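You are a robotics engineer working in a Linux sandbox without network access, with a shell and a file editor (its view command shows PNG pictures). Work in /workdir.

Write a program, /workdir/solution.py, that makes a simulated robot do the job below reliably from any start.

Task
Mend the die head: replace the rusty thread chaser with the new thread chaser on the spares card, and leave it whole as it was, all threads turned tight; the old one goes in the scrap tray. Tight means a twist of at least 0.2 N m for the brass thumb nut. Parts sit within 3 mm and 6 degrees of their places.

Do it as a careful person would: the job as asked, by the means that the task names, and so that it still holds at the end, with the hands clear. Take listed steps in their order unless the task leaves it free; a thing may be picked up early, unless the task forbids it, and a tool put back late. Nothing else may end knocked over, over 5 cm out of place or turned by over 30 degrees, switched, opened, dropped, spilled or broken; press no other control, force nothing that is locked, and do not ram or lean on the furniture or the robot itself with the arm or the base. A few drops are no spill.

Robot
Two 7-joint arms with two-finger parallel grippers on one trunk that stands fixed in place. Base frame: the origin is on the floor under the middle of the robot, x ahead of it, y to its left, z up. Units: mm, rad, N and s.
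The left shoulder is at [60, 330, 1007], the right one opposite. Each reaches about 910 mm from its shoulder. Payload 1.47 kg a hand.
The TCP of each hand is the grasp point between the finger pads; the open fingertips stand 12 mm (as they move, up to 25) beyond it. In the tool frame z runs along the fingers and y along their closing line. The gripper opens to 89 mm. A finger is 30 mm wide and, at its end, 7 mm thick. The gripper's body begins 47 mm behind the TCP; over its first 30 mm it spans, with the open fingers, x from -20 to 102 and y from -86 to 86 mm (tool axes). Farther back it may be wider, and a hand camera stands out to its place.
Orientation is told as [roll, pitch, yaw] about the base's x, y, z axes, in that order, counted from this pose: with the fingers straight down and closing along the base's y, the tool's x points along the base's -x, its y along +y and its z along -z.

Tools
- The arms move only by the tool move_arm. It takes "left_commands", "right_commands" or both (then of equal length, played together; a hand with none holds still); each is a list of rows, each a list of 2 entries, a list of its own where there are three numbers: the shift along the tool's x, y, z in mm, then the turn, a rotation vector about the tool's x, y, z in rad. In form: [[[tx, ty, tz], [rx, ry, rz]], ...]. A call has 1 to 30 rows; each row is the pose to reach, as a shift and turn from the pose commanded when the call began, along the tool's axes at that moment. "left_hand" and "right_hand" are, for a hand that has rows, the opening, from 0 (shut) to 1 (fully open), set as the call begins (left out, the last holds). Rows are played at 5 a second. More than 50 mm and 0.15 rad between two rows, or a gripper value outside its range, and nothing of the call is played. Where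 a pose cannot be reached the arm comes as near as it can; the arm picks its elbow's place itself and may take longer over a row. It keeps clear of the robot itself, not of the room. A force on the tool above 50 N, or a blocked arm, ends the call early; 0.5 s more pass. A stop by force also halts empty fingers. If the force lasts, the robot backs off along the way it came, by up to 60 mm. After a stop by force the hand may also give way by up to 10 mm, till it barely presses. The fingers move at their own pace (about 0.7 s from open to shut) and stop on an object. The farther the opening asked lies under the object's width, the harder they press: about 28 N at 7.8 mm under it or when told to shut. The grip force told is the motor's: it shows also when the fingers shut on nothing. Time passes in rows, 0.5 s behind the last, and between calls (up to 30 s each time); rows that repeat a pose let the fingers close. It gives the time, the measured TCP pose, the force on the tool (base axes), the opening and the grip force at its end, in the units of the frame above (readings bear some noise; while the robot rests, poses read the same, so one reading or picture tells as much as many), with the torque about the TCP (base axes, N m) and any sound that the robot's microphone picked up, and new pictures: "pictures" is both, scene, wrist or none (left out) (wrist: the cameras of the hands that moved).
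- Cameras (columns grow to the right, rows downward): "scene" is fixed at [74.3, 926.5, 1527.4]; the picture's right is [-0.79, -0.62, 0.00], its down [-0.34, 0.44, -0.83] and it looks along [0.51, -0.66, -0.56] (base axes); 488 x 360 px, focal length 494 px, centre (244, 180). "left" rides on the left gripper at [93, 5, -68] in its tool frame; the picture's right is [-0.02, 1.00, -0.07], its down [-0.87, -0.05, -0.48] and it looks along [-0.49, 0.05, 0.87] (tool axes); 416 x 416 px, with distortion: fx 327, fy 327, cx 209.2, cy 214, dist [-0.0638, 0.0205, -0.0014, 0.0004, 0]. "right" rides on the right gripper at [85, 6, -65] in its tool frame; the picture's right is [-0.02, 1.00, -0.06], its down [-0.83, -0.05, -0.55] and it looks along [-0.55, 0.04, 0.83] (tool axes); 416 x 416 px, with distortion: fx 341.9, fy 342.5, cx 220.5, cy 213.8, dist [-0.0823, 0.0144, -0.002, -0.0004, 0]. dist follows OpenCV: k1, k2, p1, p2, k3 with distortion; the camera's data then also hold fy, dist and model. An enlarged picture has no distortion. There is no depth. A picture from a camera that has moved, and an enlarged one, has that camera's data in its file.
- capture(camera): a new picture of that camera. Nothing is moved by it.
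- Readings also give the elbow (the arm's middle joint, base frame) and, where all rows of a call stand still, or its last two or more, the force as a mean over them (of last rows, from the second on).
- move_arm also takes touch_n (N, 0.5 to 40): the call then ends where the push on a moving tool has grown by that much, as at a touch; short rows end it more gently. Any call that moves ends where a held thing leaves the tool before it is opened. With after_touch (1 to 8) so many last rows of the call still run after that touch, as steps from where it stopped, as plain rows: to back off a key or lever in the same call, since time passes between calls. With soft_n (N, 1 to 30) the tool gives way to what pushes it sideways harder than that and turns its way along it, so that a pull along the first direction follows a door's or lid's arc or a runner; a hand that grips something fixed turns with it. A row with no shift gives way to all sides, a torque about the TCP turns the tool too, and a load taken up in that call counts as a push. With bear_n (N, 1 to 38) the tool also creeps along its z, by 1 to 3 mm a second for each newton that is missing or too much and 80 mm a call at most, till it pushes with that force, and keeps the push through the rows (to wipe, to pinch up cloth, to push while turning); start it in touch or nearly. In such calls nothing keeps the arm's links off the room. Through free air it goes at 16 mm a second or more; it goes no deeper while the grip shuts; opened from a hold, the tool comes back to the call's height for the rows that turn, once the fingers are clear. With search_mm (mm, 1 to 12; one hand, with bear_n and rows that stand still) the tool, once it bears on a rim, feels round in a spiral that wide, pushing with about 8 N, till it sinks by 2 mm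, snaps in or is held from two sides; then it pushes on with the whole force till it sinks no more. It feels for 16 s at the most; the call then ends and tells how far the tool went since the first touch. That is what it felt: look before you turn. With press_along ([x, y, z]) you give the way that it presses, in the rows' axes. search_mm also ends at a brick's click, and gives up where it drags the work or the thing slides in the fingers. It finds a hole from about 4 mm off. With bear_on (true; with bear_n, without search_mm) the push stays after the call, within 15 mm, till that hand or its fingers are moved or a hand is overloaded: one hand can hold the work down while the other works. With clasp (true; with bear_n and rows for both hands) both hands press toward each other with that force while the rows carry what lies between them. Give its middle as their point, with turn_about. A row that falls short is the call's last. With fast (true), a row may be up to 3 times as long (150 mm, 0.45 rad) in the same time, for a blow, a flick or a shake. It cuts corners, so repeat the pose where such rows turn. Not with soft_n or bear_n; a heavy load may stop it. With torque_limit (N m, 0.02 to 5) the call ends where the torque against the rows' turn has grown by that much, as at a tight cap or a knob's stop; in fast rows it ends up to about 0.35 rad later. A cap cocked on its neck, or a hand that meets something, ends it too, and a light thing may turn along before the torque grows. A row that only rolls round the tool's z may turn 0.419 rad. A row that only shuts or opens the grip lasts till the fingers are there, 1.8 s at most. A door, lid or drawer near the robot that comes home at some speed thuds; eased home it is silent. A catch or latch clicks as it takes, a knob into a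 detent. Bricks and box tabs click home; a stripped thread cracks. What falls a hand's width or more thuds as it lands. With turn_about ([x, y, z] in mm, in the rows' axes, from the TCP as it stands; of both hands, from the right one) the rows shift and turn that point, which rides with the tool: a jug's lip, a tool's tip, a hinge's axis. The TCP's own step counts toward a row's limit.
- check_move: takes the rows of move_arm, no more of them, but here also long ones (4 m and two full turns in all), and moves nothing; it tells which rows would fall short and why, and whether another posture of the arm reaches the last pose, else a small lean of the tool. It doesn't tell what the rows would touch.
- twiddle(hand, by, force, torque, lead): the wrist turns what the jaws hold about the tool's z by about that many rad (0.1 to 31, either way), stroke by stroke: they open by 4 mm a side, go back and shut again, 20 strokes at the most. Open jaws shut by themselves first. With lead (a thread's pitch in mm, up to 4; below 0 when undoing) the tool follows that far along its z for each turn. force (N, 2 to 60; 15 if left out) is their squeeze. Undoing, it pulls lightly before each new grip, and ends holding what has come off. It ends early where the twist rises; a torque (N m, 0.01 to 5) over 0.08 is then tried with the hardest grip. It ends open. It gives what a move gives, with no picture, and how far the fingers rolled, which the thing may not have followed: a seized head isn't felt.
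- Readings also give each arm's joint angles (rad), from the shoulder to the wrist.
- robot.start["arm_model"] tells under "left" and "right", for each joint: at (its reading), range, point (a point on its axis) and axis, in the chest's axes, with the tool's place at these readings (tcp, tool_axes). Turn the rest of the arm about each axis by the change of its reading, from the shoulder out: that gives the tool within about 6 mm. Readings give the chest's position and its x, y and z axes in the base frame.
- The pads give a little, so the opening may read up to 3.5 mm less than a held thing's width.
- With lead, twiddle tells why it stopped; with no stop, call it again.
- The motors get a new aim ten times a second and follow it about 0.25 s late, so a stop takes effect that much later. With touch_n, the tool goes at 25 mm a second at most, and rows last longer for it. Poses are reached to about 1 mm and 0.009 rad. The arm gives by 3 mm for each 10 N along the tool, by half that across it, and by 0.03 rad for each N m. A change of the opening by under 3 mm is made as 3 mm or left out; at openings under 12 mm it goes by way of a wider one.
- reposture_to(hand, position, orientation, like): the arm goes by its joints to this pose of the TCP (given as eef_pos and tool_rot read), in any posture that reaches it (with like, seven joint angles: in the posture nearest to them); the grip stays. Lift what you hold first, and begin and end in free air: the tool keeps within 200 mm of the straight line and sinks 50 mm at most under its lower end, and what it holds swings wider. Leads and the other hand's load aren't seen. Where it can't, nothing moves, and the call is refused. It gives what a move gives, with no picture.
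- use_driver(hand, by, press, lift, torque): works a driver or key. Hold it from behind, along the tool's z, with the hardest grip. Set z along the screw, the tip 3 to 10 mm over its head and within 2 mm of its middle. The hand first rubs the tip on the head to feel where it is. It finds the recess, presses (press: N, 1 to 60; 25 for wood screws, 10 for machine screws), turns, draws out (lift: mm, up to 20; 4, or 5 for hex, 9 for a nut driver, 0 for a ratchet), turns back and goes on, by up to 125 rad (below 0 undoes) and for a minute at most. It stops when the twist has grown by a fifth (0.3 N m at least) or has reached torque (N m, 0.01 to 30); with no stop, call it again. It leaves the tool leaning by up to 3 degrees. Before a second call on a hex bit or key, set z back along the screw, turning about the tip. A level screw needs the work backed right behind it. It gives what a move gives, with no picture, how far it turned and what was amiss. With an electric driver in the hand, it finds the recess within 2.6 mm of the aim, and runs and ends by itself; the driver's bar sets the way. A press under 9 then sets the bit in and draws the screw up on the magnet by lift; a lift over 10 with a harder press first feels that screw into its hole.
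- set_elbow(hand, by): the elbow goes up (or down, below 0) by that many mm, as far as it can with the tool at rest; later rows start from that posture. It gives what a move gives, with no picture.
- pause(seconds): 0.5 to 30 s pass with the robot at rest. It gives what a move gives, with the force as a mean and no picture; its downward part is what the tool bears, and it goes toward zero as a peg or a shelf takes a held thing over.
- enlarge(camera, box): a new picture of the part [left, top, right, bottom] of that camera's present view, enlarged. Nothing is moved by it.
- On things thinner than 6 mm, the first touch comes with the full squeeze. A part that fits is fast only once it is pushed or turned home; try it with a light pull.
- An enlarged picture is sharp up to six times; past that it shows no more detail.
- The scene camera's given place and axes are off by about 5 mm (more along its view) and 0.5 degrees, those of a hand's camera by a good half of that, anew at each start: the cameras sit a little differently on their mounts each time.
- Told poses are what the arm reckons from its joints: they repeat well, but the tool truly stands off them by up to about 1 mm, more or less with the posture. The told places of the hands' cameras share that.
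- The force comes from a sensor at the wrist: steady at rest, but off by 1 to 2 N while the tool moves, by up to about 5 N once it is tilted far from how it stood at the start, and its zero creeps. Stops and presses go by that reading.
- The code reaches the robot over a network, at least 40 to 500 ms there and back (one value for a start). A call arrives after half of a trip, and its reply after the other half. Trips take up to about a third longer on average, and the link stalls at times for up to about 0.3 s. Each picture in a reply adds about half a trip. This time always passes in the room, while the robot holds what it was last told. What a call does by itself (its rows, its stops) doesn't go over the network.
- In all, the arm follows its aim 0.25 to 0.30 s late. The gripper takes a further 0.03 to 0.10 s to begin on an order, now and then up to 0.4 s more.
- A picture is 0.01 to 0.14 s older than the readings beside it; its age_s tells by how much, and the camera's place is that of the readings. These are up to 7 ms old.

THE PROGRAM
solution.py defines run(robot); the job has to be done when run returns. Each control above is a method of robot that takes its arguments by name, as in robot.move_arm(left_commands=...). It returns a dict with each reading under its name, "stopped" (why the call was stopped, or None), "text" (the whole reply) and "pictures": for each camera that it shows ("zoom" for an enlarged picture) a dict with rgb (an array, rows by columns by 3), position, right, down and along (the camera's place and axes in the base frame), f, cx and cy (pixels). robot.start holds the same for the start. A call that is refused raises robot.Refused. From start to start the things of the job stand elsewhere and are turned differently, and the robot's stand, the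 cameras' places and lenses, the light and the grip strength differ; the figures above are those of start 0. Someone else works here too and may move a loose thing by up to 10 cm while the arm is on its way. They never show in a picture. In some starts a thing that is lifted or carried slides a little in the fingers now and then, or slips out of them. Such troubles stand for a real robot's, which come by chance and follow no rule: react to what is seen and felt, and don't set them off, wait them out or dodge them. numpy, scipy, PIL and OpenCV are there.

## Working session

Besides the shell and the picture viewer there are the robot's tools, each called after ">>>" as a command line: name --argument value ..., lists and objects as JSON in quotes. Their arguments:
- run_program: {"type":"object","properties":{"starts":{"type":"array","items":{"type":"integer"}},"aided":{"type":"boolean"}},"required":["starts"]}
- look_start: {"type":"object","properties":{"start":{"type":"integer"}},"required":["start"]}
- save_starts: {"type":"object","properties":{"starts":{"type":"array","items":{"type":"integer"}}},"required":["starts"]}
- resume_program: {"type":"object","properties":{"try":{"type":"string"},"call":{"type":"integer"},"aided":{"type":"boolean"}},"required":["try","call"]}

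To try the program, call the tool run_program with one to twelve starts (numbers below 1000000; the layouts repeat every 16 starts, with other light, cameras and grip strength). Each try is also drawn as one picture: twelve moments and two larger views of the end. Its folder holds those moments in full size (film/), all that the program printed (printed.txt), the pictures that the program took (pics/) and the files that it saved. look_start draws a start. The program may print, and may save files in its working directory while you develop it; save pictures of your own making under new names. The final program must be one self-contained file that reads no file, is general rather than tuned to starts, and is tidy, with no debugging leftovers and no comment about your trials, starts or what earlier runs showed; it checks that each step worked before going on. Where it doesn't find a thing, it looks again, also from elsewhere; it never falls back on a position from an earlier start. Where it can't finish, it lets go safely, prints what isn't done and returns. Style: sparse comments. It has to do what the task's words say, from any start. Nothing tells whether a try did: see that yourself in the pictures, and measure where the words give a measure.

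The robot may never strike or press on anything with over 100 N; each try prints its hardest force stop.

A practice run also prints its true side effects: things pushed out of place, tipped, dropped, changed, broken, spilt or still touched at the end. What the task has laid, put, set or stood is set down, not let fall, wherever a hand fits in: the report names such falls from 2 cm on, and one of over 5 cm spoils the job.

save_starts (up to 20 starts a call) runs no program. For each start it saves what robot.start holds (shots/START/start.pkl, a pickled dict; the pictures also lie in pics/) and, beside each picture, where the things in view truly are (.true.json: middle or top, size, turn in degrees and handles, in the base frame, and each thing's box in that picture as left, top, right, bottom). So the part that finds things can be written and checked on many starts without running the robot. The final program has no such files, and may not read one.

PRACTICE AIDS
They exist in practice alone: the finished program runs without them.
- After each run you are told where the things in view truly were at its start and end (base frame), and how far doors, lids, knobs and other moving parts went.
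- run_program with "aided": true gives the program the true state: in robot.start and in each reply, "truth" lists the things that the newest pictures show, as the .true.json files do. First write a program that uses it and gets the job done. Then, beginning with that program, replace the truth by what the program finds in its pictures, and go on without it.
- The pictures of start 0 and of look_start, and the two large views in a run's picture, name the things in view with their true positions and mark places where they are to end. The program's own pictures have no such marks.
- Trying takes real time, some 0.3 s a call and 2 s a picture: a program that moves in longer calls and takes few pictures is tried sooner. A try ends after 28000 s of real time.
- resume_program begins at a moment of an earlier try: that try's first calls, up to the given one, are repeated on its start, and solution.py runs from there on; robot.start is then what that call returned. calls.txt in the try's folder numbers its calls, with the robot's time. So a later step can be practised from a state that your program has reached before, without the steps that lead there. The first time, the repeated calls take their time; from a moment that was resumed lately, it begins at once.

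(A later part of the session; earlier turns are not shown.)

```bash
cd /workdir && python3 -c "
import json,glob,pickle
for i in range(16):
    d={}
    for f in glob.glob(f'shots/{i}/pics/*.true.json'):
        j=json.load(open(f))
        for t in j['things']:
            k=(t['name'],str(t.get('centre',t.get('top'))))
            d[k]=t
    s=pickle.load(open(f'shots/{i}/start.pkl','rb'))
    print('---',i,s['left_eef_pos'],s['right_eef_pos'],s['pictures']['scene']['position'],s['chest position'])
    for k in sorted(d): 
        t=dict(d[k]); 
        if 'top' in t: continue
        print('  ',t['name'],t['centre'],t['size'],t['yaw'],t['tilt'],t['foot_top_z'])
"
python3 -c "
import pickle,numpy as np,cv2
rows=[]
for i in range(16):
    s=pickle.load(open(f'/workdir/shots/{i}/start.pkl','rb'))
    rows.append(s['pictures']['scene']['rgb'])
im=np.vstack([np.hstack(rows[i*4:i*4+4]) for i in range(4)])
cv2.imwrite('/workdir/pics/scenes.png',im[:,:,::-1])
rows=[]
for i in range(16):
    s=pickle.load(open(f'/workdir/shots/{i}/start.pkl','rb'))
    rows.append(np.hstack([s['pictures']['right']['rgb'],s['pictures']['left']['rgb']]))
im=np.vstack([np.hstack(rows[i*2:i*2+2]) for i in range(4)])
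cv2.imwrite('/workdir/pics/w0.png',im[:,:,::-1])
im=np.vstack([np.hstack(rows[i*2:i*2+2]) for i in range(4,8)])
cv2.imwrite('/workdir/pics/w1.png',im[:,:,::-1])
"
```

```text
--- 0 [450.3, 287.3, 1043.2] [446.3, -121.5, 1052.6] [  74.3  926.5 1527.4] [-0.1, 0.1, 1007.0]
   brass thumb nut [660.0, 51.0, 802.0] [27.0, 27.0, 24.0] -113.0 0 [791.0, 814.0]
   brass thumb nut [691.0, 123.0, 805.0] [27.0, 27.0, 24.0] 144.0 0 [793.0, 816.0]
   die head body [675.0, 87.0, 768.0] [110.0, 110.0, 61.0] -113.0 0 [738.0, 799.0]
   die head cover [676.0, 87.0, 794.0] [98.0, 97.0, 18.0] -112.0 0 [785.0, 803.0]
   scrap tray [601.0, 297.0, 750.0] [117.0, 95.0, 24.0] 119.0 0 [738.0, 762.0]
   spares card [578.0, -103.0, 741.0] [60.0, 72.0, 6.0] -126.0 0 [738.0, 744.0]
   thread chaser [651.0, 77.0, 774.0] [34.0, 12.0, 22.0] -158.0 0 [763.0, 785.0]
   thread chaser [719.0, -46.0, 749.0] [34.0, 12.0, 22.0] -174.0 0 [738.0, 759.0]
--- 1 [425.8, 182.1, 1042.5] [492.4, -224.1, 998.3] [  93.8  600.7 1053.7] [0.1, 0.2, 1007.0]
   brass thumb nut [649.0, 4.0, 808.0] [27.0, 27.0, 23.0] -33.0 0 [796.0, 819.0]
   brass thumb nut [693.0, 68.0, 808.0] [27.0, 27.0, 23.0] -17.0 0 [796.0, 819.0]
   die head body [671.0, 36.0, 774.0] [108.0, 108.0, 60.0] -124.0 0 [744.0, 804.0]
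   die head cover [671.0, 36.0, 799.0] [96.0, 96.0, 17.0] -124.0 0 [790.0, 808.0]
   scrap tray [663.0, 190.0, 756.0] [118.0, 100.0, 24.0] -106.0 0 [744.0, 768.0]
   spares card [609.0, -146.0, 747.0] [60.0, 72.0, 6.0] -99.0 0 [744.0, 750.0]
   thread chaser [646.0, 31.0, 780.0] [34.0, 12.0, 21.0] -169.0 0 [769.0, 790.0]
   thread chaser [654.0, -231.0, 754.0] [34.0, 12.0, 21.0] 71.0 0 [744.0, 765.0]
   thread chaser [666.0, 61.0, 780.0] [34.0, 12.0, 21.0] 101.0 0 [769.0, 790.0]
--- 2 [403.5, 225.9, 1050.2] [449.1, -111.1, 1017.8] [-304.6 1072.5 1684.1] [-0.0, 0.0, 1007.1]
   brass thumb nut [625.0, 134.0, 810.0] [27.0, 27.0, 24.0] -101.0 0 [798.0, 822.0]
   brass thumb nut [639.0, 55.0, 812.0] [27.0, 27.0, 24.0] -37.0 0 [800.0, 823.0]
   die head body [632.0, 94.0, 774.0] [112.0, 112.0, 62.0] -80.0 0 [743.0, 805.0]
   die head cover [632.0, 94.0, 800.0] [99.0, 99.0, 18.0] -80.0 0 [791.0, 809.0]
   scrap tray [603.0, 246.0, 755.0] [117.0, 98.0, 24.0] -165.0 0 [743.0, 767.0]
   spares card [646.0, -58.0, 746.0] [60.0, 72.0, 6.0] -86.0 0 [743.0, 749.0]
   thread chaser [610.0, 110.0, 780.0] [35.0, 12.0, 22.0] 145.0 0 [769.0, 791.0]
   thread chaser [617.0, 73.0, 780.0] [35.0, 12.0, 22.0] -125.0 0 [769.0, 791.0]
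   thread chaser [678.0, -129.0, 754.0] [35.0, 12.0, 22.0] 64.0 0 [743.0, 765.0]
--- 3 [409.4, 280.1, 1085.7] [444.7, -128.9, 1035.3] [ 406.8 -293.  1570.5] [0.1, -0.1, 1007.2]
   brass thumb nut [629.0, 131.0, 811.0] [26.0, 26.0, 22.0] -49.0 0 [800.0, 822.0]
   brass thumb nut [703.0, 119.0, 810.0] [26.0, 26.0, 22.0] 73.0 0 [799.0, 821.0]
   die head body [666.0, 125.0, 778.0] [104.0, 104.0, 58.0] -9.0 0 [749.0, 806.0]
   die head cover [666.0, 125.0, 802.0] [93.0, 92.0, 17.0] -9.0 0 [793.0, 810.0]
   rusty thread chaser [646.0, 111.0, 783.0] [32.0, 11.0, 20.0] -144.0 0 [773.0, 793.0]
   scrap tray [625.0, 357.0, 761.0] [117.0, 97.0, 24.0] -76.0 0 [749.0, 773.0]
   spares card [696.0, -75.0, 752.0] [60.0, 72.0, 6.0] -49.0 0 [749.0, 755.0]
   thread chaser [588.0, -48.0, 759.0] [32.0, 11.0, 20.0] 99.0 0 [749.0, 769.0]
--- 4 [548.7, 225.3, 997.2] [439.2, -145.3, 1030.5] [ 368.9  -33.4 1665.8] [-0.1, -0.1, 1006.9]
   brass thumb nut [620.0, 33.0, 807.0] [27.0, 27.0, 23.0] -85.0 0 [795.0, 819.0]
   brass thumb nut [627.0, -45.0, 807.0] [27.0, 27.0, 23.0] -85.0 0 [795.0, 819.0]
   die head body [624.0, -6.0, 773.0] [110.0, 110.0, 61.0] -85.0 0 [743.0, 803.0]
   die head cover [624.0, -6.0, 798.0] [97.0, 97.0, 18.0] -85.0 0 [790.0, 807.0]
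   leaflet [892.0, 86.0, 867.0] [394.0, 181.0, 249.0] -100.0 0 [743.0, 991.0]
   scrap tray [677.0, 210.0, 755.0] [119.0, 98.0, 24.0] 136.0 0 [743.0, 767.0]
   spares card [624.0, -125.0, 746.0] [60.0, 72.0, 6.0] -101.0 0 [743.0, 749.0]
   thread chaser [700.0, -160.0, 753.0] [34.0, 12.0, 22.0] -109.0 0 [743.0, 764.0]
--- 5 [434.2, 162.1, 1001.3] [462.1, -195.9, 1050.5] [ 374.4  645.4 1286.8] [-0.0, 0.0, 1007.2]
   brass thumb nut [682.0, -79.0, 808.0] [25.0, 25.0, 22.0] -114.0 0 [797.0, 819.0]
   brass thumb nut [690.0, -5.0, 809.0] [25.0, 25.0, 22.0] 108.0 0 [797.0, 820.0]
   die head body [686.0, -42.0, 774.0] [104.0, 104.0, 58.0] -96.0 0 [746.0, 803.0]
   die head cover [686.0, -42.0, 798.0] [92.0, 92.0, 17.0] -96.0 0 [790.0, 807.0]
   scrap tray [629.0, 161.0, 758.0] [118.0, 95.0, 25.0] -124.0 0 [746.0, 770.0]
   spares card [627.0, -214.0, 749.0] [60.0, 72.0, 6.0] -98.0 0 [746.0, 752.0]
   thread chaser [574.0, -56.0, 756.0] [32.0, 11.0, 20.0] 53.0 0 [746.0, 766.0]
   thread chaser [667.0, -58.0, 780.0] [32.0, 11.0, 20.0] -141.0 0 [770.0, 790.0]
--- 6 [433.4, 161.0, 1019.4] [514.7, -310.0, 1031.3] [ 334.  -125.6 1672.5] [0.0, 0.0, 1007.0]
   brass thumb nut [631.0, -91.0, 804.0] [27.0, 27.0, 23.0] -83.0 0 [793.0, 816.0]
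   brass thumb nut [660.0, -164.0, 804.0] [27.0, 27.0, 23.0] -127.0 0 [792.0, 816.0]
   die head body [646.0, -127.0, 769.0] [110.0, 110.0, 61.0] -68.0 0 [739.0, 799.0]
   die head cover [645.0, -127.0, 794.0] [97.0, 97.0, 18.0] -69.0 0 [786.0, 803.0]
   leaflet [878.0, -174.0, 882.0] [454.0, 208.0, 287.0] -92.0 0 [739.0, 1026.0]
   scrap tray [686.0, 94.0, 750.0] [113.0, 93.0, 24.0] -117.0 0 [739.0, 762.0]
   spares card [661.0, -309.0, 742.0] [60.0, 72.0, 6.0] -53.0 0 [739.0, 745.0]
   thread chaser [562.0, -1.0, 749.0] [34.0, 12.0, 22.0] -99.0 0 [739.0, 760.0]
--- 7 [410.3, 214.3, 1095.9] [591.6, -232.1, 985.7] [ 396.2  153.3 1696.6] [-0.0, 0.1, 1007.1]
   brass thumb nut [643.0, -1.0, 804.0] [27.0, 27.0, 23.0] 178.0 0 [792.0, 815.0]
   brass thumb nut [660.0, -77.0, 802.0] [27.0, 27.0, 23.0] 35.0 0 [790.0, 814.0]
   die head body [651.0, -39.0, 767.0] [109.0, 109.0, 61.0] -78.0 0 [737.0, 798.0]
   die head cover [651.0, -39.0, 793.0] [97.0, 97.0, 18.0] -78.0 0 [784.0, 802.0]
   leaflet [892.0, -37.0, 872.0] [428.0, 196.0, 270.0] -86.0 0 [737.0, 1007.0]
   rusty thread chaser [665.0, -17.0, 773.0] [34.0, 12.0, 21.0] 57.0 0 [763.0, 784.0]
   scrap tray [613.0, 252.0, 749.0] [116.0, 93.0, 23.0] -109.0 0 [737.0, 760.0]
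   spares card [673.0, -163.0, 740.0] [60.0, 72.0, 6.0] -75.0 0 [737.0, 743.0]
   thread chaser [637.0, -61.0, 773.0] [34.0, 12.0, 21.0] -123.0 0 [763.0, 784.0]
   thread chaser [693.0, -236.0, 748.0] [34.0, 12.0, 21.0] -124.0 0 [737.0, 759.0]
--- 8 [294.7, 654.5, 1075.9] [459.9, -50.8, 1000.0] [ 481.9 -423.5 1459.6] [0.1, 0.0, 1007.0]
   brass thumb nut [638.0, 32.0, 794.0] [27.0, 27.0, 23.0] -105.0 0 [783.0, 806.0]
   brass thumb nut [659.0, 107.0, 794.0] [27.0, 27.0, 23.0] -105.0 0 [783.0, 806.0]
   die head body [648.0, 70.0, 761.0] [109.0, 109.0, 60.0] -105.0 0 [730.0, 791.0]
   die head cover [648.0, 70.0, 786.0] [97.0, 96.0, 17.0] -105.0 0 [777.0, 794.0]
   spares card [643.0, -91.0, 733.0] [60.0, 72.0, 6.0] -95.0 0 [730.0, 736.0]
   thread chaser [626.0, 57.0, 766.0] [34.0, 12.0, 21.0] -150.0 0 [756.0, 777.0]
   thread chaser [674.0, 184.0, 741.0] [34.0, 12.0, 21.0] 121.0 0 [730.0, 752.0]
--- 9 [419.9, 194.3, 1019.5] [445.5, -126.1, 1043.7] [-193.5 -758.4 1147.3] [0.1, -0.0, 1007.0]
   brass thumb nut [639.0, -16.0, 812.0] [27.0, 27.0, 23.0] 123.0 0 [800.0, 823.0]
   brass thumb nut [712.0, 11.0, 811.0] [27.0, 27.0, 23.0] -160.0 0 [799.0, 822.0]
   die head body [676.0, -2.0, 777.0] [109.0, 109.0, 60.0] -160.0 0 [747.0, 807.0]
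   die head cover [676.0, -3.0, 802.0] [97.0, 96.0, 17.0] -160.0 0 [793.0, 811.0]
   scrap tray [672.0, 239.0, 759.0] [119.0, 97.0, 24.0] 18.0 0 [747.0, 771.0]
   spares card [616.0, -165.0, 750.0] [60.0, 72.0, 6.0] -69.0 0 [747.0, 753.0]
   thread chaser [652.0, 8.0, 783.0] [34.0, 12.0, 21.0] 155.0 0 [772.0, 793.0]
   thread chaser [676.0, -233.0, 757.0] [34.0, 12.0, 21.0] -156.0 0 [747.0, 768.0]
--- 10 [426.9, 180.7, 1046.3] [375.8, -110.4, 1087.9] [ 323.3  537.3 1423.6] [0.2, -0.1, 1006.9]
   brass thumb nut [628.0, -62.0, 800.0] [26.0, 26.0, 23.0] -109.0 0 [789.0, 812.0]
   brass thumb nut [653.0, 10.0, 802.0] [26.0, 26.0, 23.0] -128.0 0 [790.0, 813.0]
   die head body [640.0, -26.0, 767.0] [107.0, 107.0, 59.0] -109.0 0 [738.0, 797.0]
   die head cover [640.0, -26.0, 792.0] [95.0, 95.0, 17.0] -109.0 0 [783.0, 801.0]
   scrap tray [646.0, 174.0, 750.0] [113.0, 95.0, 24.0] -58.0 0 [738.0, 762.0]
   thread chaser [726.0, 65.0, 748.0] [33.0, 11.0, 21.0] -77.0 0 [738.0, 759.0]
--- 11 [426.7, 179.1, 1028.8] [437.7, -150.1, 1051.5] [ 255.4 -529.1 1795.7] [-0.0, 0.0, 1007.1]
   brass thumb nut [670.0, 52.0, 797.0] [26.0, 26.0, 23.0] 4.0 0 [786.0, 809.0]
   brass thumb nut [689.0, -21.0, 797.0] [26.0, 26.0, 23.0] 33.0 0 [786.0, 809.0]
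   die head body [679.0, 16.0, 763.0] [106.0, 106.0, 59.0] -75.0 0 [733.0, 792.0]
   die head cover [679.0, 16.0, 787.0] [94.0, 94.0, 17.0] -75.0 0 [779.0, 796.0]
   scrap tray [626.0, 230.0, 745.0] [118.0, 93.0, 24.0] -103.0 0 [733.0, 757.0]
   spares card [692.0, -143.0, 736.0] [60.0, 72.0, 6.0] -111.0 0 [733.0, 739.0]
   thread chaser [592.0, -46.0, 744.0] [33.0, 11.0, 21.0] -64.0 0 [733.0, 754.0]
   thread chaser [658.0, 28.0, 768.0] [33.0, 11.0, 21.0] 150.0 0 [758.0, 779.0]
--- 12 [515.4, 235.3, 981.9] [376.2, -108.9, 1077.5] [ 371.9 -384.8 1493.1] [-0.2, -0.1, 1007.1]
   brass thumb nut [640.0, -4.0, 794.0] [26.0, 26.0, 22.0] 165.0 0 [783.0, 805.0]
   brass thumb nut [681.0, 58.0, 793.0] [26.0, 26.0, 22.0] -177.0 0 [782.0, 804.0]
   die head body [660.0, 27.0, 759.0] [104.0, 104.0, 58.0] -124.0 0 [730.0, 788.0]
   die head cover [660.0, 27.0, 783.0] [93.0, 92.0, 17.0] -124.0 0 [775.0, 792.0]
   leaflet [887.0, 50.0, 857.0] [400.0, 184.0, 253.0] -93.0 0 [730.0, 983.0]
   rusty thread chaser [656.0, 51.0, 765.0] [32.0, 11.0, 20.0] 101.0 0 [755.0, 775.0]
   scrap tray [607.0, 179.0, 742.0] [120.0, 93.0, 24.0] -59.0 0 [730.0, 754.0]
   spares card [619.0, -159.0, 733.0] [60.0, 72.0, 6.0] -95.0 0 [730.0, 736.0]
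   thread chaser [631.0, -85.0, 741.0] [32.0, 11.0, 20.0] -54.0 0 [730.0, 751.0]
--- 13 [430.0, 171.4, 1030.2] [455.5, -260.2, 1030.8] [ 275.2 -613.3 1822. ] [-0.0, 0.1, 1007.0]
   brass thumb nut [707.0, -62.0, 802.0] [26.0, 26.0, 22.0] -80.0 0 [791.0, 814.0]
   brass thumb nut [720.0, -135.0, 803.0] [26.0, 26.0, 22.0] 118.0 0 [792.0, 814.0]
   die head body [713.0, -99.0, 770.0] [105.0, 105.0, 58.0] -80.0 0 [741.0, 799.0]
   die head cover [714.0, -99.0, 794.0] [93.0, 93.0, 17.0] -80.0 0 [786.0, 803.0]
   scrap tray [687.0, 163.0, 753.0] [117.0, 93.0, 24.0] -96.0 0 [741.0, 765.0]
   spares card [710.0, -263.0, 744.0] [60.0, 72.0, 6.0] -106.0 0 [741.0, 747.0]
   thread chaser [599.0, -160.0, 751.0] [33.0, 11.0, 21.0] 148.0 0 [741.0, 761.0]
   thread chaser [699.0, -119.0, 775.0] [33.0, 11.0, 21.0] -125.0 0 [765.0, 786.0]
--- 14 [434.3, 160.0, 999.3] [427.6, -298.7, 1083.8] [ 101.7  753.5 2084.7] [0.1, -0.0, 1007.0]
   brass thumb nut [644.0, -76.0, 798.0] [25.0, 25.0, 22.0] -64.0 0 [787.0, 809.0]
   brass thumb nut [677.0, -142.0, 800.0] [25.0, 25.0, 22.0] 55.0 0 [788.0, 811.0]
   die head body [660.0, -109.0, 766.0] [103.0, 103.0, 57.0] -64.0 0 [737.0, 794.0]
   die head cover [660.0, -109.0, 790.0] [92.0, 92.0, 17.0] -64.0 0 [781.0, 798.0]
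   scrap tray [684.0, 61.0, 749.0] [111.0, 96.0, 23.0] -92.0 0 [737.0, 760.0]
   spares card [635.0, -341.0, 740.0] [60.0, 72.0, 6.0] -42.0 0 [737.0, 743.0]
   thread chaser [591.0, 9.0, 747.0] [32.0, 11.0, 20.0] -125.0 0 [737.0, 757.0]
--- 15 [291.5, 657.7, 1055.6] [384.4, -74.5, 1057.6] [  51.1 -719.6 1565.2] [0.1, 0.0, 1006.9]
   brass thumb nut [609.0, 103.0, 792.0] [25.0, 25.0, 22.0] -118.0 0 [781.0, 803.0]
   brass thumb nut [643.0, 168.0, 793.0] [25.0, 25.0, 22.0] 19.0 0 [781.0, 804.0]
   die head body [626.0, 136.0, 760.0] [104.0, 104.0, 57.0] -118.0 0 [731.0, 788.0]
   die head cover [626.0, 136.0, 784.0] [92.0, 92.0, 17.0] -118.0 0 [775.0, 793.0]
   spares card [665.0, -92.0, 734.0] [60.0, 72.0, 6.0] -44.0 0 [731.0, 737.0]
   thread chaser [812.0, -104.0, 741.0] [32.0, 11.0, 20.0] -145.0 0 [731.0, 751.0]
```

View /workdir/pics/scenes.png

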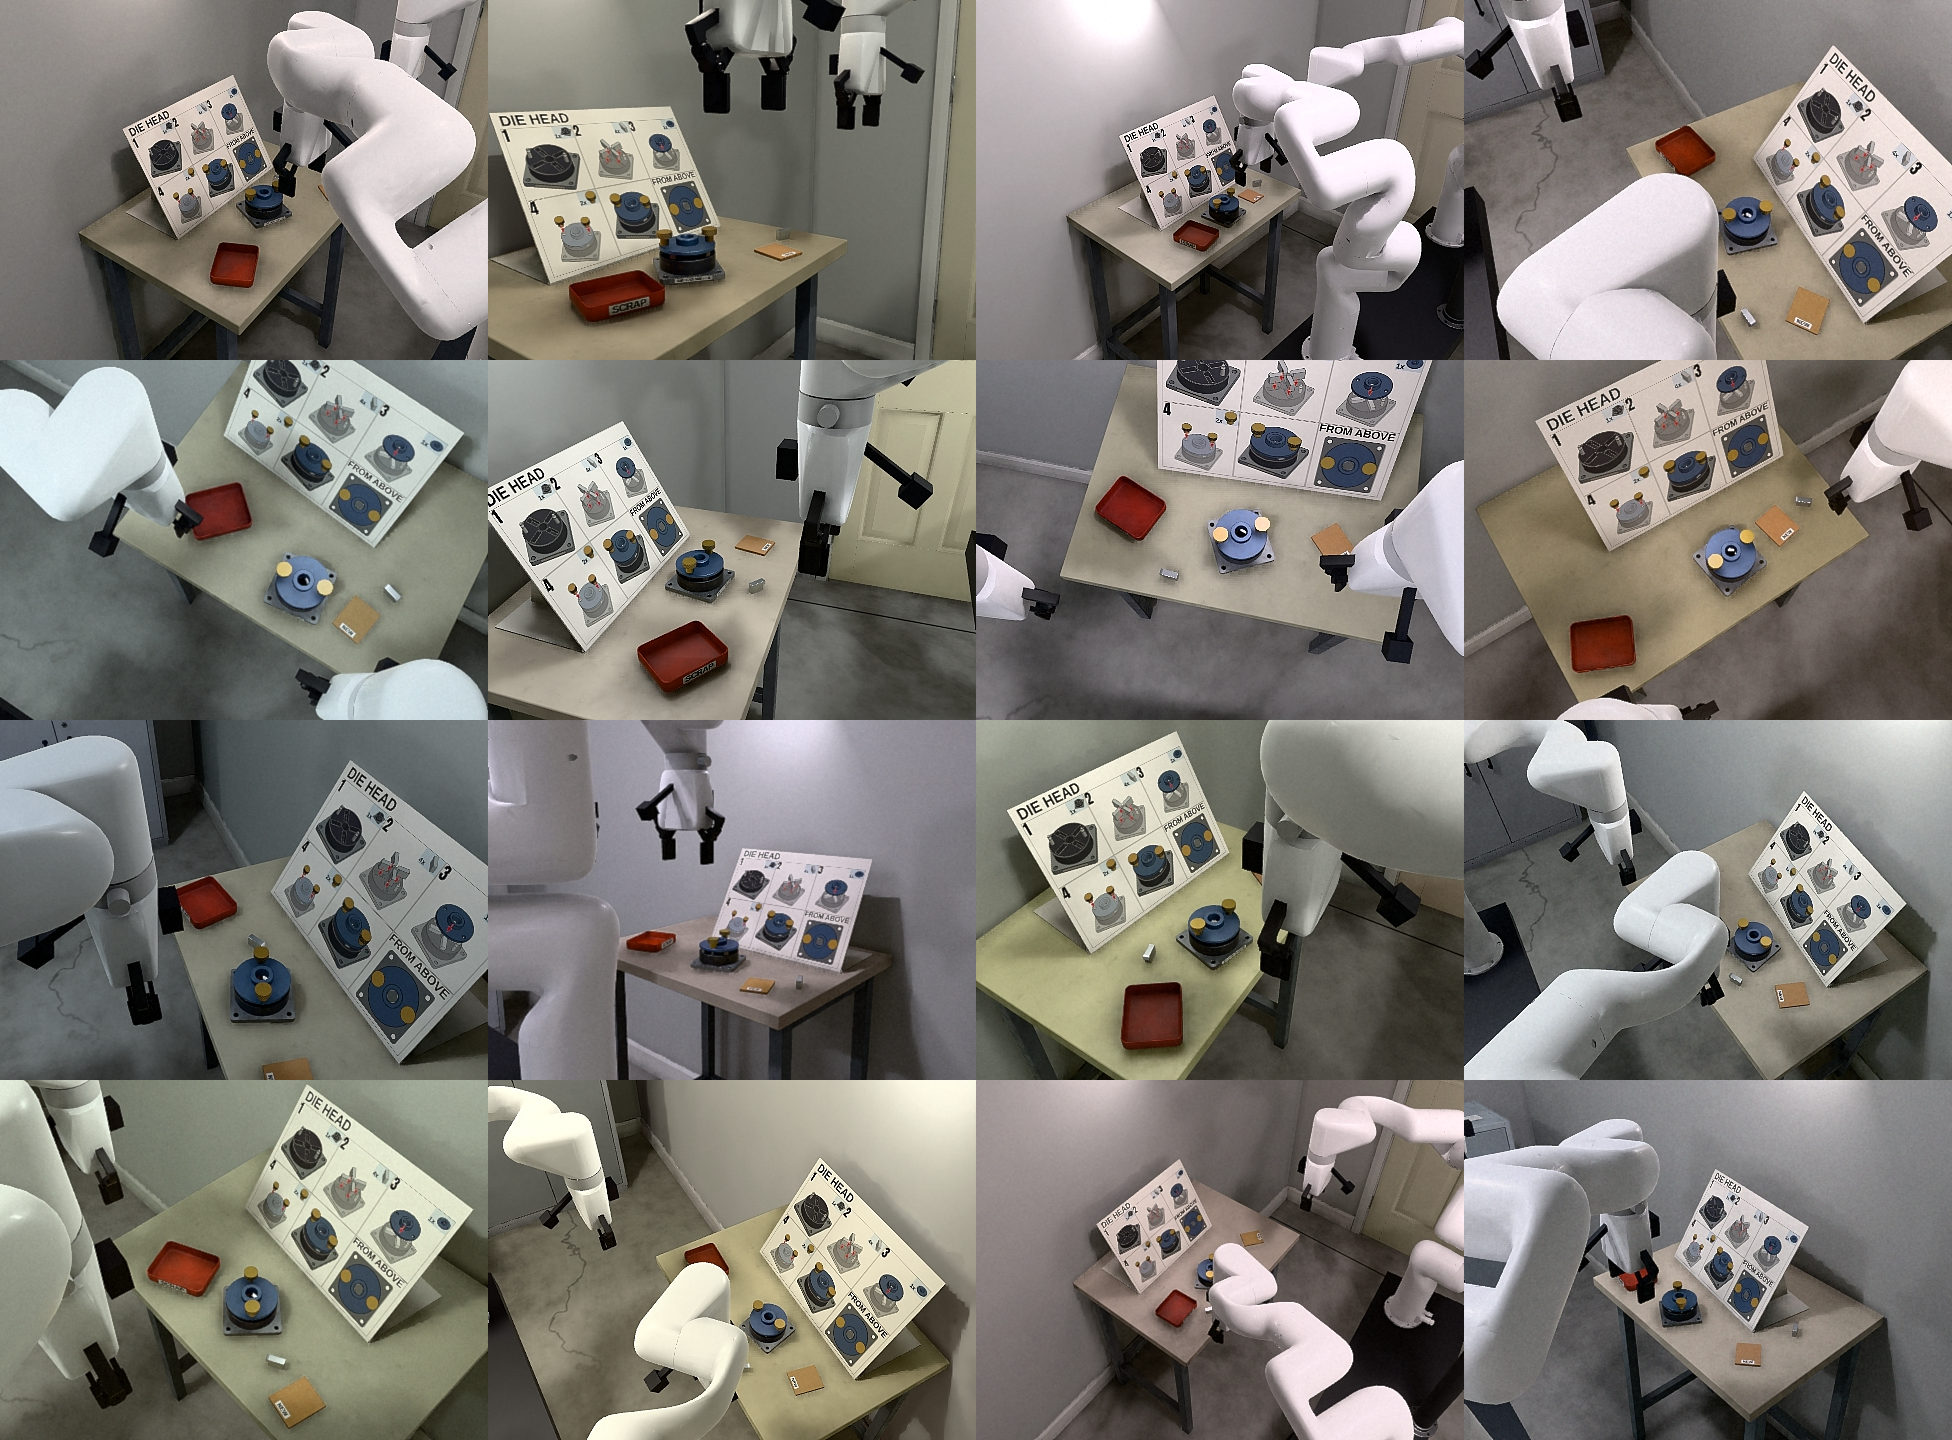

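View /workdir/pics/w0.png

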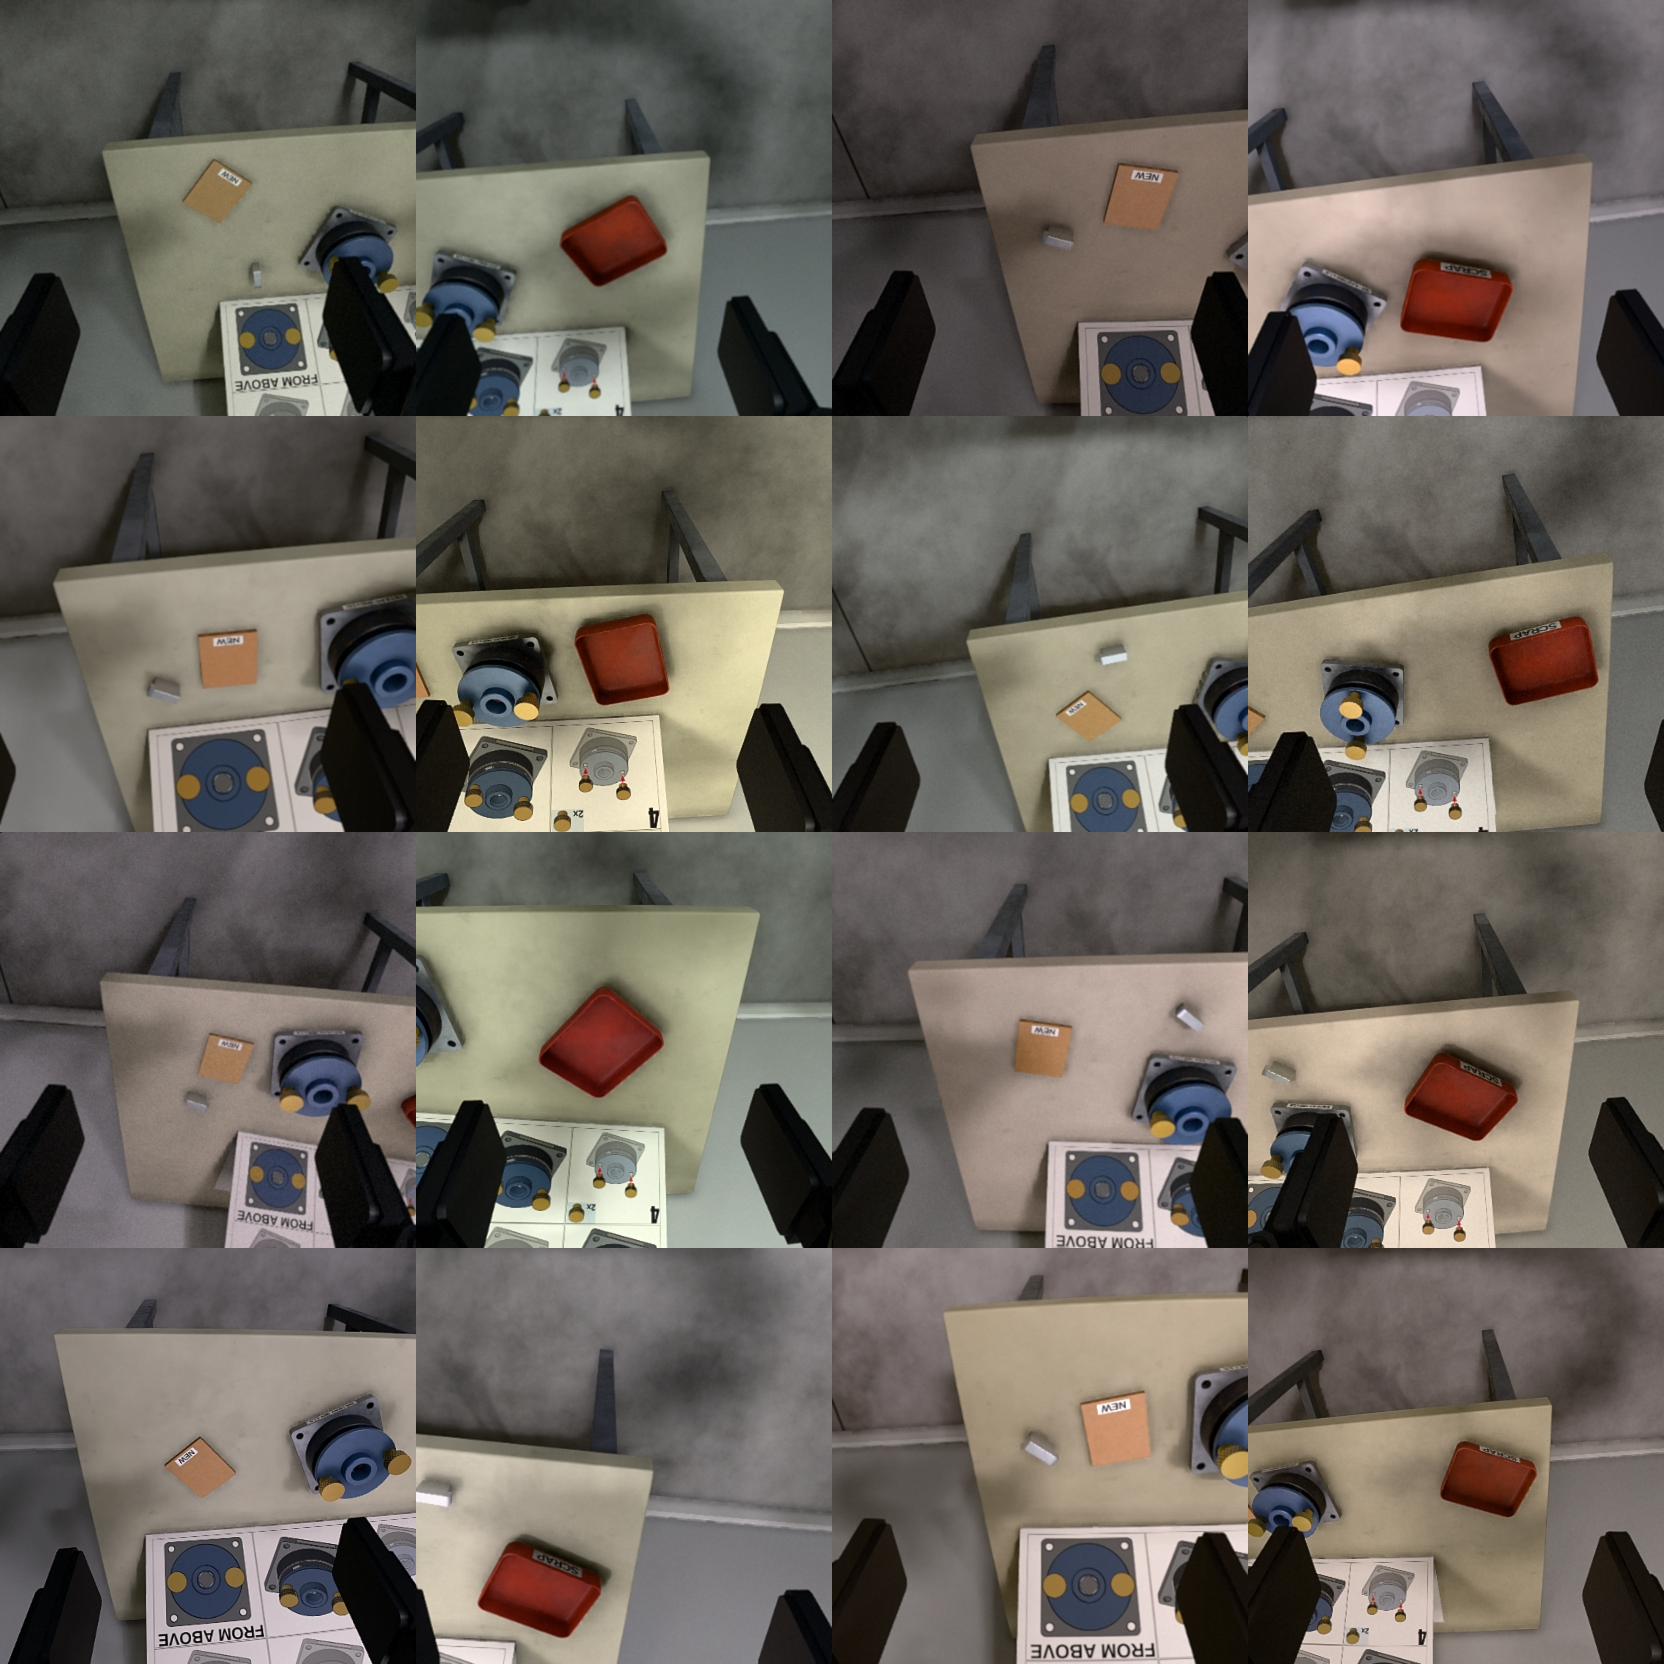

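```bash
mkdir -p /workdir/dev && cd /workdir && cat > dev/base.py <<'EOF'
import pickle
import numpy as np
import cv2
from scipy.spatial.transform import Rotation as Rot

R0 = np.diag([-1.0, 1.0, -1.0])


def down(yaw=0.0, pitch=0.0):
    return Rot.from_euler("xyz", [0, pitch, yaw]).as_matrix() @ R0


class Arm:
    n = 0

    def __init__(self, robot, side):
        self.robot, self.side = robot, side
        self.last = robot.start

    @property
    def pos(self):
        return np.array(self.last[self.side + "_eef_pos"], float)

    @property
    def rot(self):
        return Rot.from_euler("xyz", self.last[self.side + "_tool_rot"]).as_matrix() @ R0

    def rows(self, pos, rot, step=40.0, turn=0.13):
        R = self.rot
        t = R.T @ (np.asarray(pos, float) - self.pos)
        w = Rot.from_matrix(R.T @ rot).as_rotvec()
        n = max(1, int(np.ceil(max(np.linalg.norm(t) / step, np.linalg.norm(w) / turn))))
        return [[(t * k / n).tolist(), (w * k / n).tolist()] for k in range(1, n + 1)]

    def play(self, rows, hand=None, **kw):
        kw[self.side + "_commands"] = rows
        if hand is not None:
            kw[self.side + "_hand"] = hand
        self.last = self.robot.move_arm(**kw)
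        return self.last

    def go(self, pos, rot=None, step=40.0, **kw):
        return self.play(self.rows(pos, self.rot if rot is None else rot, step), **kw)

    def show(self, tag=""):
        r, s = self.last, self.side
        print(tag, "t", r["time_s"], "pos", r[s + "_eef_pos"], "rot", r[s + "_tool_rot"], "F", r[s + "_force"], "M", r[s + "_moment"],
              "w", r[s + "_width"], "g", r[s + "_grip_force"], "q", r[s + "_joint angles"], "stopped", r["stopped"])
        extra = [l for l in r["text"].split("\n") if not l.startswith(("left_", "right_", "time_s", "chest"))]
        if extra:
            print("    ", extra)


def keep(name, reply):
    pickle.dump(reply, open(name + ".pkl", "wb"))
    return reply
EOF
cat dev/base.py > solution.py; cat >> solution.py <<'EOF'


def run(robot):
    a = Arm(robot, "right")
    print(robot.start.get("truth"))
    print([m for m in dir(robot) if not m.startswith("_")])
    a.go([620, 80, 950], down(0, 0)); a.show()
    keep("a", robot.capture(camera="right"))
    a.go([620, 80, 950], down(0, -0.5)); a.show()
    keep("b", robot.capture(camera="right"))
    for i, b in enumerate([[0, 100, 208, 308], [208, 100, 416, 308], [104, 208, 312, 416]]):
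        keep("bz%d" % i, robot.enlarge(camera="right", box=b))
    a.go([675, 87, 880], down(0, 0)); a.show()
    keep("c", robot.capture(camera="right"))
    r = keep("cz", robot.enlarge(camera="right", box=[90, 50, 350, 310]))
    print({k: (v if k != "rgb" else v.shape) for k, v in r["pictures"]["zoom"].items()})
    print(r["text"])
    a.go([719, -46, 880], down(0, 0)); a.show()
    a.go([719, -46, 800], down(1.2, 0)); a.show()
    keep("d", robot.capture(camera="right"))
    keep("dz", robot.enlarge(camera="right", box=[130, 150, 290, 310]))
    a.go([719, -46, 800], down(0, 0)); a.show()
    keep("e", robot.capture(camera="right"))
    keep("ez", robot.enlarge(camera="right", box=[130, 150, 290, 310]))
EOF
```

```text
(no output)
```

>>> run_program --starts '[0]' --aided true

```text
start 0: the program ran to its end; ended at 14 s after 17 calls; force stops 0; side effects: none; picture: runs/002_start0/film.png
truly, at the start (base frame, mm): die head body middle [675.0, 87.0, 768.0], turned -113.0 degrees; thread chaser middle [651.0, 77.0, 774.0], turned -158.0 degrees; thread chaser middle [719.0, -46.0, 749.0], turned -174.0 degrees; die head cover middle [676.0, 87.0, 794.0], turned -112.0 degrees; brass thumb nut middle [691.0, 123.0, 805.0], turned 144.0 degrees; brass thumb nut middle [660.0, 51.0, 802.0], turned -113.0 degrees; scrap tray top [601.0, 297.0, 742.0], turned 119.0 degrees; scrap tray middle [601.0, 297.0, 750.0], turned 119.0 degrees; spares card middle [578.0, -103.0, 741.0], turned -126.0 degrees
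truly, at the end (base frame, mm): die head body middle [675.0, 87.0, 768.0], turned -113.0 degrees; thread chaser middle [719.0, -46.0, 749.0], turned -174.0 degrees; die head cover middle [676.0, 87.0, 794.0], turned -112.0 degrees; brass thumb nut middle [691.0, 123.0, 805.0], turned 144.0 degrees; brass thumb nut middle [660.0, 51.0, 802.0], turned -113.0 degrees; scrap tray top [601.0, 297.0, 742.0], turned 119.0 degrees; spares card middle [578.0, -103.0, 741.0], turned -126.0 degrees; leaflet middle [869.0, 104.0, 868.0], turned -89.0 degrees; scrap tray middle [601.0, 297.0, 750.0], turned 119.0 degrees
crap tray', 'centre': [601.0, 297.0, 750.0], 'size': [117.0, 95.0, 24.0], 'yaw': 119.0, 'tilt': 0, 'foot_top_z': [738.0, 762.0]}, {'name': 'spares card', 'centre': [578.0, -103.0, 741.0], 'size': [60.0, 72.0, 6.0], 'yaw': -126.0, 'tilt': 0, 'foot_top_z': [738.0, 744.0]}]
['Refused', 'start']
 t 2.2 pos [619.6, 79.9, 950.6] rot [0.0, 0.0, 0.0] F [-0.2, 0.0, 0.5] M [0.01, -0.04, 0.0] w 88.7 g 0.1 q [0.67, 1.004, -0.124, 0.572, 0.105, 1.569, -2.539] stopped None
     ["right joints allow a turn about the tool's z of: [5.76, -0.524]"]
 t 4.0 pos [620.3, 79.6, 949.6] rot [-0.002, -0.505, -0.002] F [-0.3, 0.1, -0.2] M [0.0, -0.05, 0.0] w 88.7 g 0.0 q [1.002, 0.553, -0.375, 1.532, -0.201, 0.71, -2.295] stopped None
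     ["right joints allow a turn about the tool's z of: [5.934, -0.873]"]
 t 6.9 pos [663.0, 85.1, 894.5] rot [0.0, -0.098, 0.0] F [0.1, 0.0, -0.1] M [0.0, 0.02, 0.0] w 88.7 g 0.1 q [0.651, 1.201, -0.147, 0.394, 0.08, 1.468, -2.545] stopped None
     ['right hand out of reach, approached as far as the arm can: row 4 (row 4: the arm is stretched; short by 19.0 mm and 0.105 rad)', "right joints allow a turn about the tool's z of: [5.585, -0.524]"]
{'position': array([571.8,  90.4, 952.2]), 'right': array([0.0094, 0.9979, 0.0647]), 'down': array([ 0.776 , -0.0481,  0.6289]), 'along': array([ 0.6307,  0.0442, -0.7748]), 'f': 531.7, 'cx': 208.5, 'cy': 262.2, 'age_s': 0.026, 'rgb': (416, 416, 3)}
1.56 times; it has an f, cx and cy of its own
 t 8.8 pos [712.7, -35.3, 880.0] rot [0.006, -0.009, 0.002] F [0.0, 0.2, -0.2] M [-0.03, 0.01, 0.0] w 88.7 g 0.0 q [0.438, 1.211, -0.072, 0.396, 0.068, 1.525, -2.733] stopped None
     ['right hand out of reach, approached as far as the arm can: row 4 (row 4: the arm is stretched; short by 12.0 mm and 0.0 rad)', "right joints allow a turn about the tool's z of: [5.76, -0.349]"]
 t 11.1 pos [714.2, -41.6, 838.7] rot [-0.003, -0.007, 0.616] F [0.0, -0.2, -0.1] M [0.03, 0.0, 0.01] w 88.7 g 0.0 q [0.091, 1.461, 1.625, 0.607, -1.555, 1.686, -3.056] stopped None
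     ['right hand out of reach, approached as far as the arm can: row 6 (row 6: joint 7 at its end (1 is at the shoulder); short by 7.0 mm and 0.105 rad)', "right joints allow a turn about the tool's z of: [6.109, 0.0]"]
 t 13.2 pos [718.7, -45.5, 800.4] rot [0.001, 0.0, -0.002] F [0.1, 0.2, -0.2] M [-0.03, 0.01, 0.0] w 88.7 g 0.1 q [0.093, 1.503, 1.559, 0.592, -1.522, 1.62, -2.454] stopped None
     ["right joints allow a turn about the tool's z of: [5.411, -0.524]"]
```

```bash
cd /workdir && ls -R runs/002_start0 && cat runs/002_start0/calls.txt | cut -c1-200 && cat > dev/mont.py <<'EOF'
import sys,cv2,numpy as np
def mont(ims,out,cols=4,scale=1.0):
    h=max(i.shape[0] for i in ims); w=max(i.shape[1] for i in ims)
    ims=[cv2.copyMakeBorder(i,0,h-i.shape[0],0,w-i.shape[1],cv2.BORDER_CONSTANT) for i in ims]
    while len(ims)%cols: ims.append(np.zeros_like(ims[0]))
    im=np.vstack([np.hstack(ims[i:i+cols]) for i in range(0,len(ims),cols)])
    if scale!=1: im=cv2.resize(im,None,fx=scale,fy=scale,interpolation=cv2.INTER_CUBIC if scale>1 else cv2.INTER_AREA)
    cv2.imwrite(out,im)
if __name__=="__main__":
    mont([cv2.imread(f) for f in sys.argv[4:]],sys.argv[1],int(sys.argv[2]),float(sys.argv[3]))
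EOF
python3 dev/mont.py pics/m.png 4 1 runs/002_start0/pics/*.png
```

```text
runs/002_start0:
a.pkl
b.pkl
bz0.pkl
bz1.pkl
bz2.pkl
c.pkl
calls.txt
cz.pkl
d.pkl
dz.pkl
e.pkl
ez.pkl
film
film.png
pics
printed.txt
solution.py

runs/002_start0/film:
00_0s.png
01_0s.png
02_7s.png
03_7s.png
04_7s.png
05_7s.png
06_13s.png
07_13s.png
08_13s.png
09_13s.png
10_14s.png
11_14s.png

runs/002_start0/pics:
000_left.json
000_left.png
000_right.json
000_right.png
000_scene.json
000_scene.png
002_right.json
002_right.png
004_right.json
004_right.png
005_zoom.json
005_zoom.png
006_zoom.json
006_zoom.png
007_zoom.json
007_zoom.png
010_right.json
010_right.png
011_zoom.json
011_zoom.png
014_right.json
014_right.png
015_zoom.json
015_zoom.png
018_right.json
018_right.png
019_zoom.json
019_zoom.png
1 2.2 s move_arm
2 2.3 s capture
3 4.0 s move_arm
4 4.1 s capture
5 4.3 s enlarge
6 4.4 s enlarge
7 4.6 s enlarge
8 6.9 s move_arm
9 7.0 s capture
10 7.2 s enlarge
11 8.8 s move_arm
12 11.1 s move_arm
13 11.2 s capture
14 11.4 s enlarge
15 13.2 s move_arm
16 13.3 s capture
17 13.5 s enlarge
```

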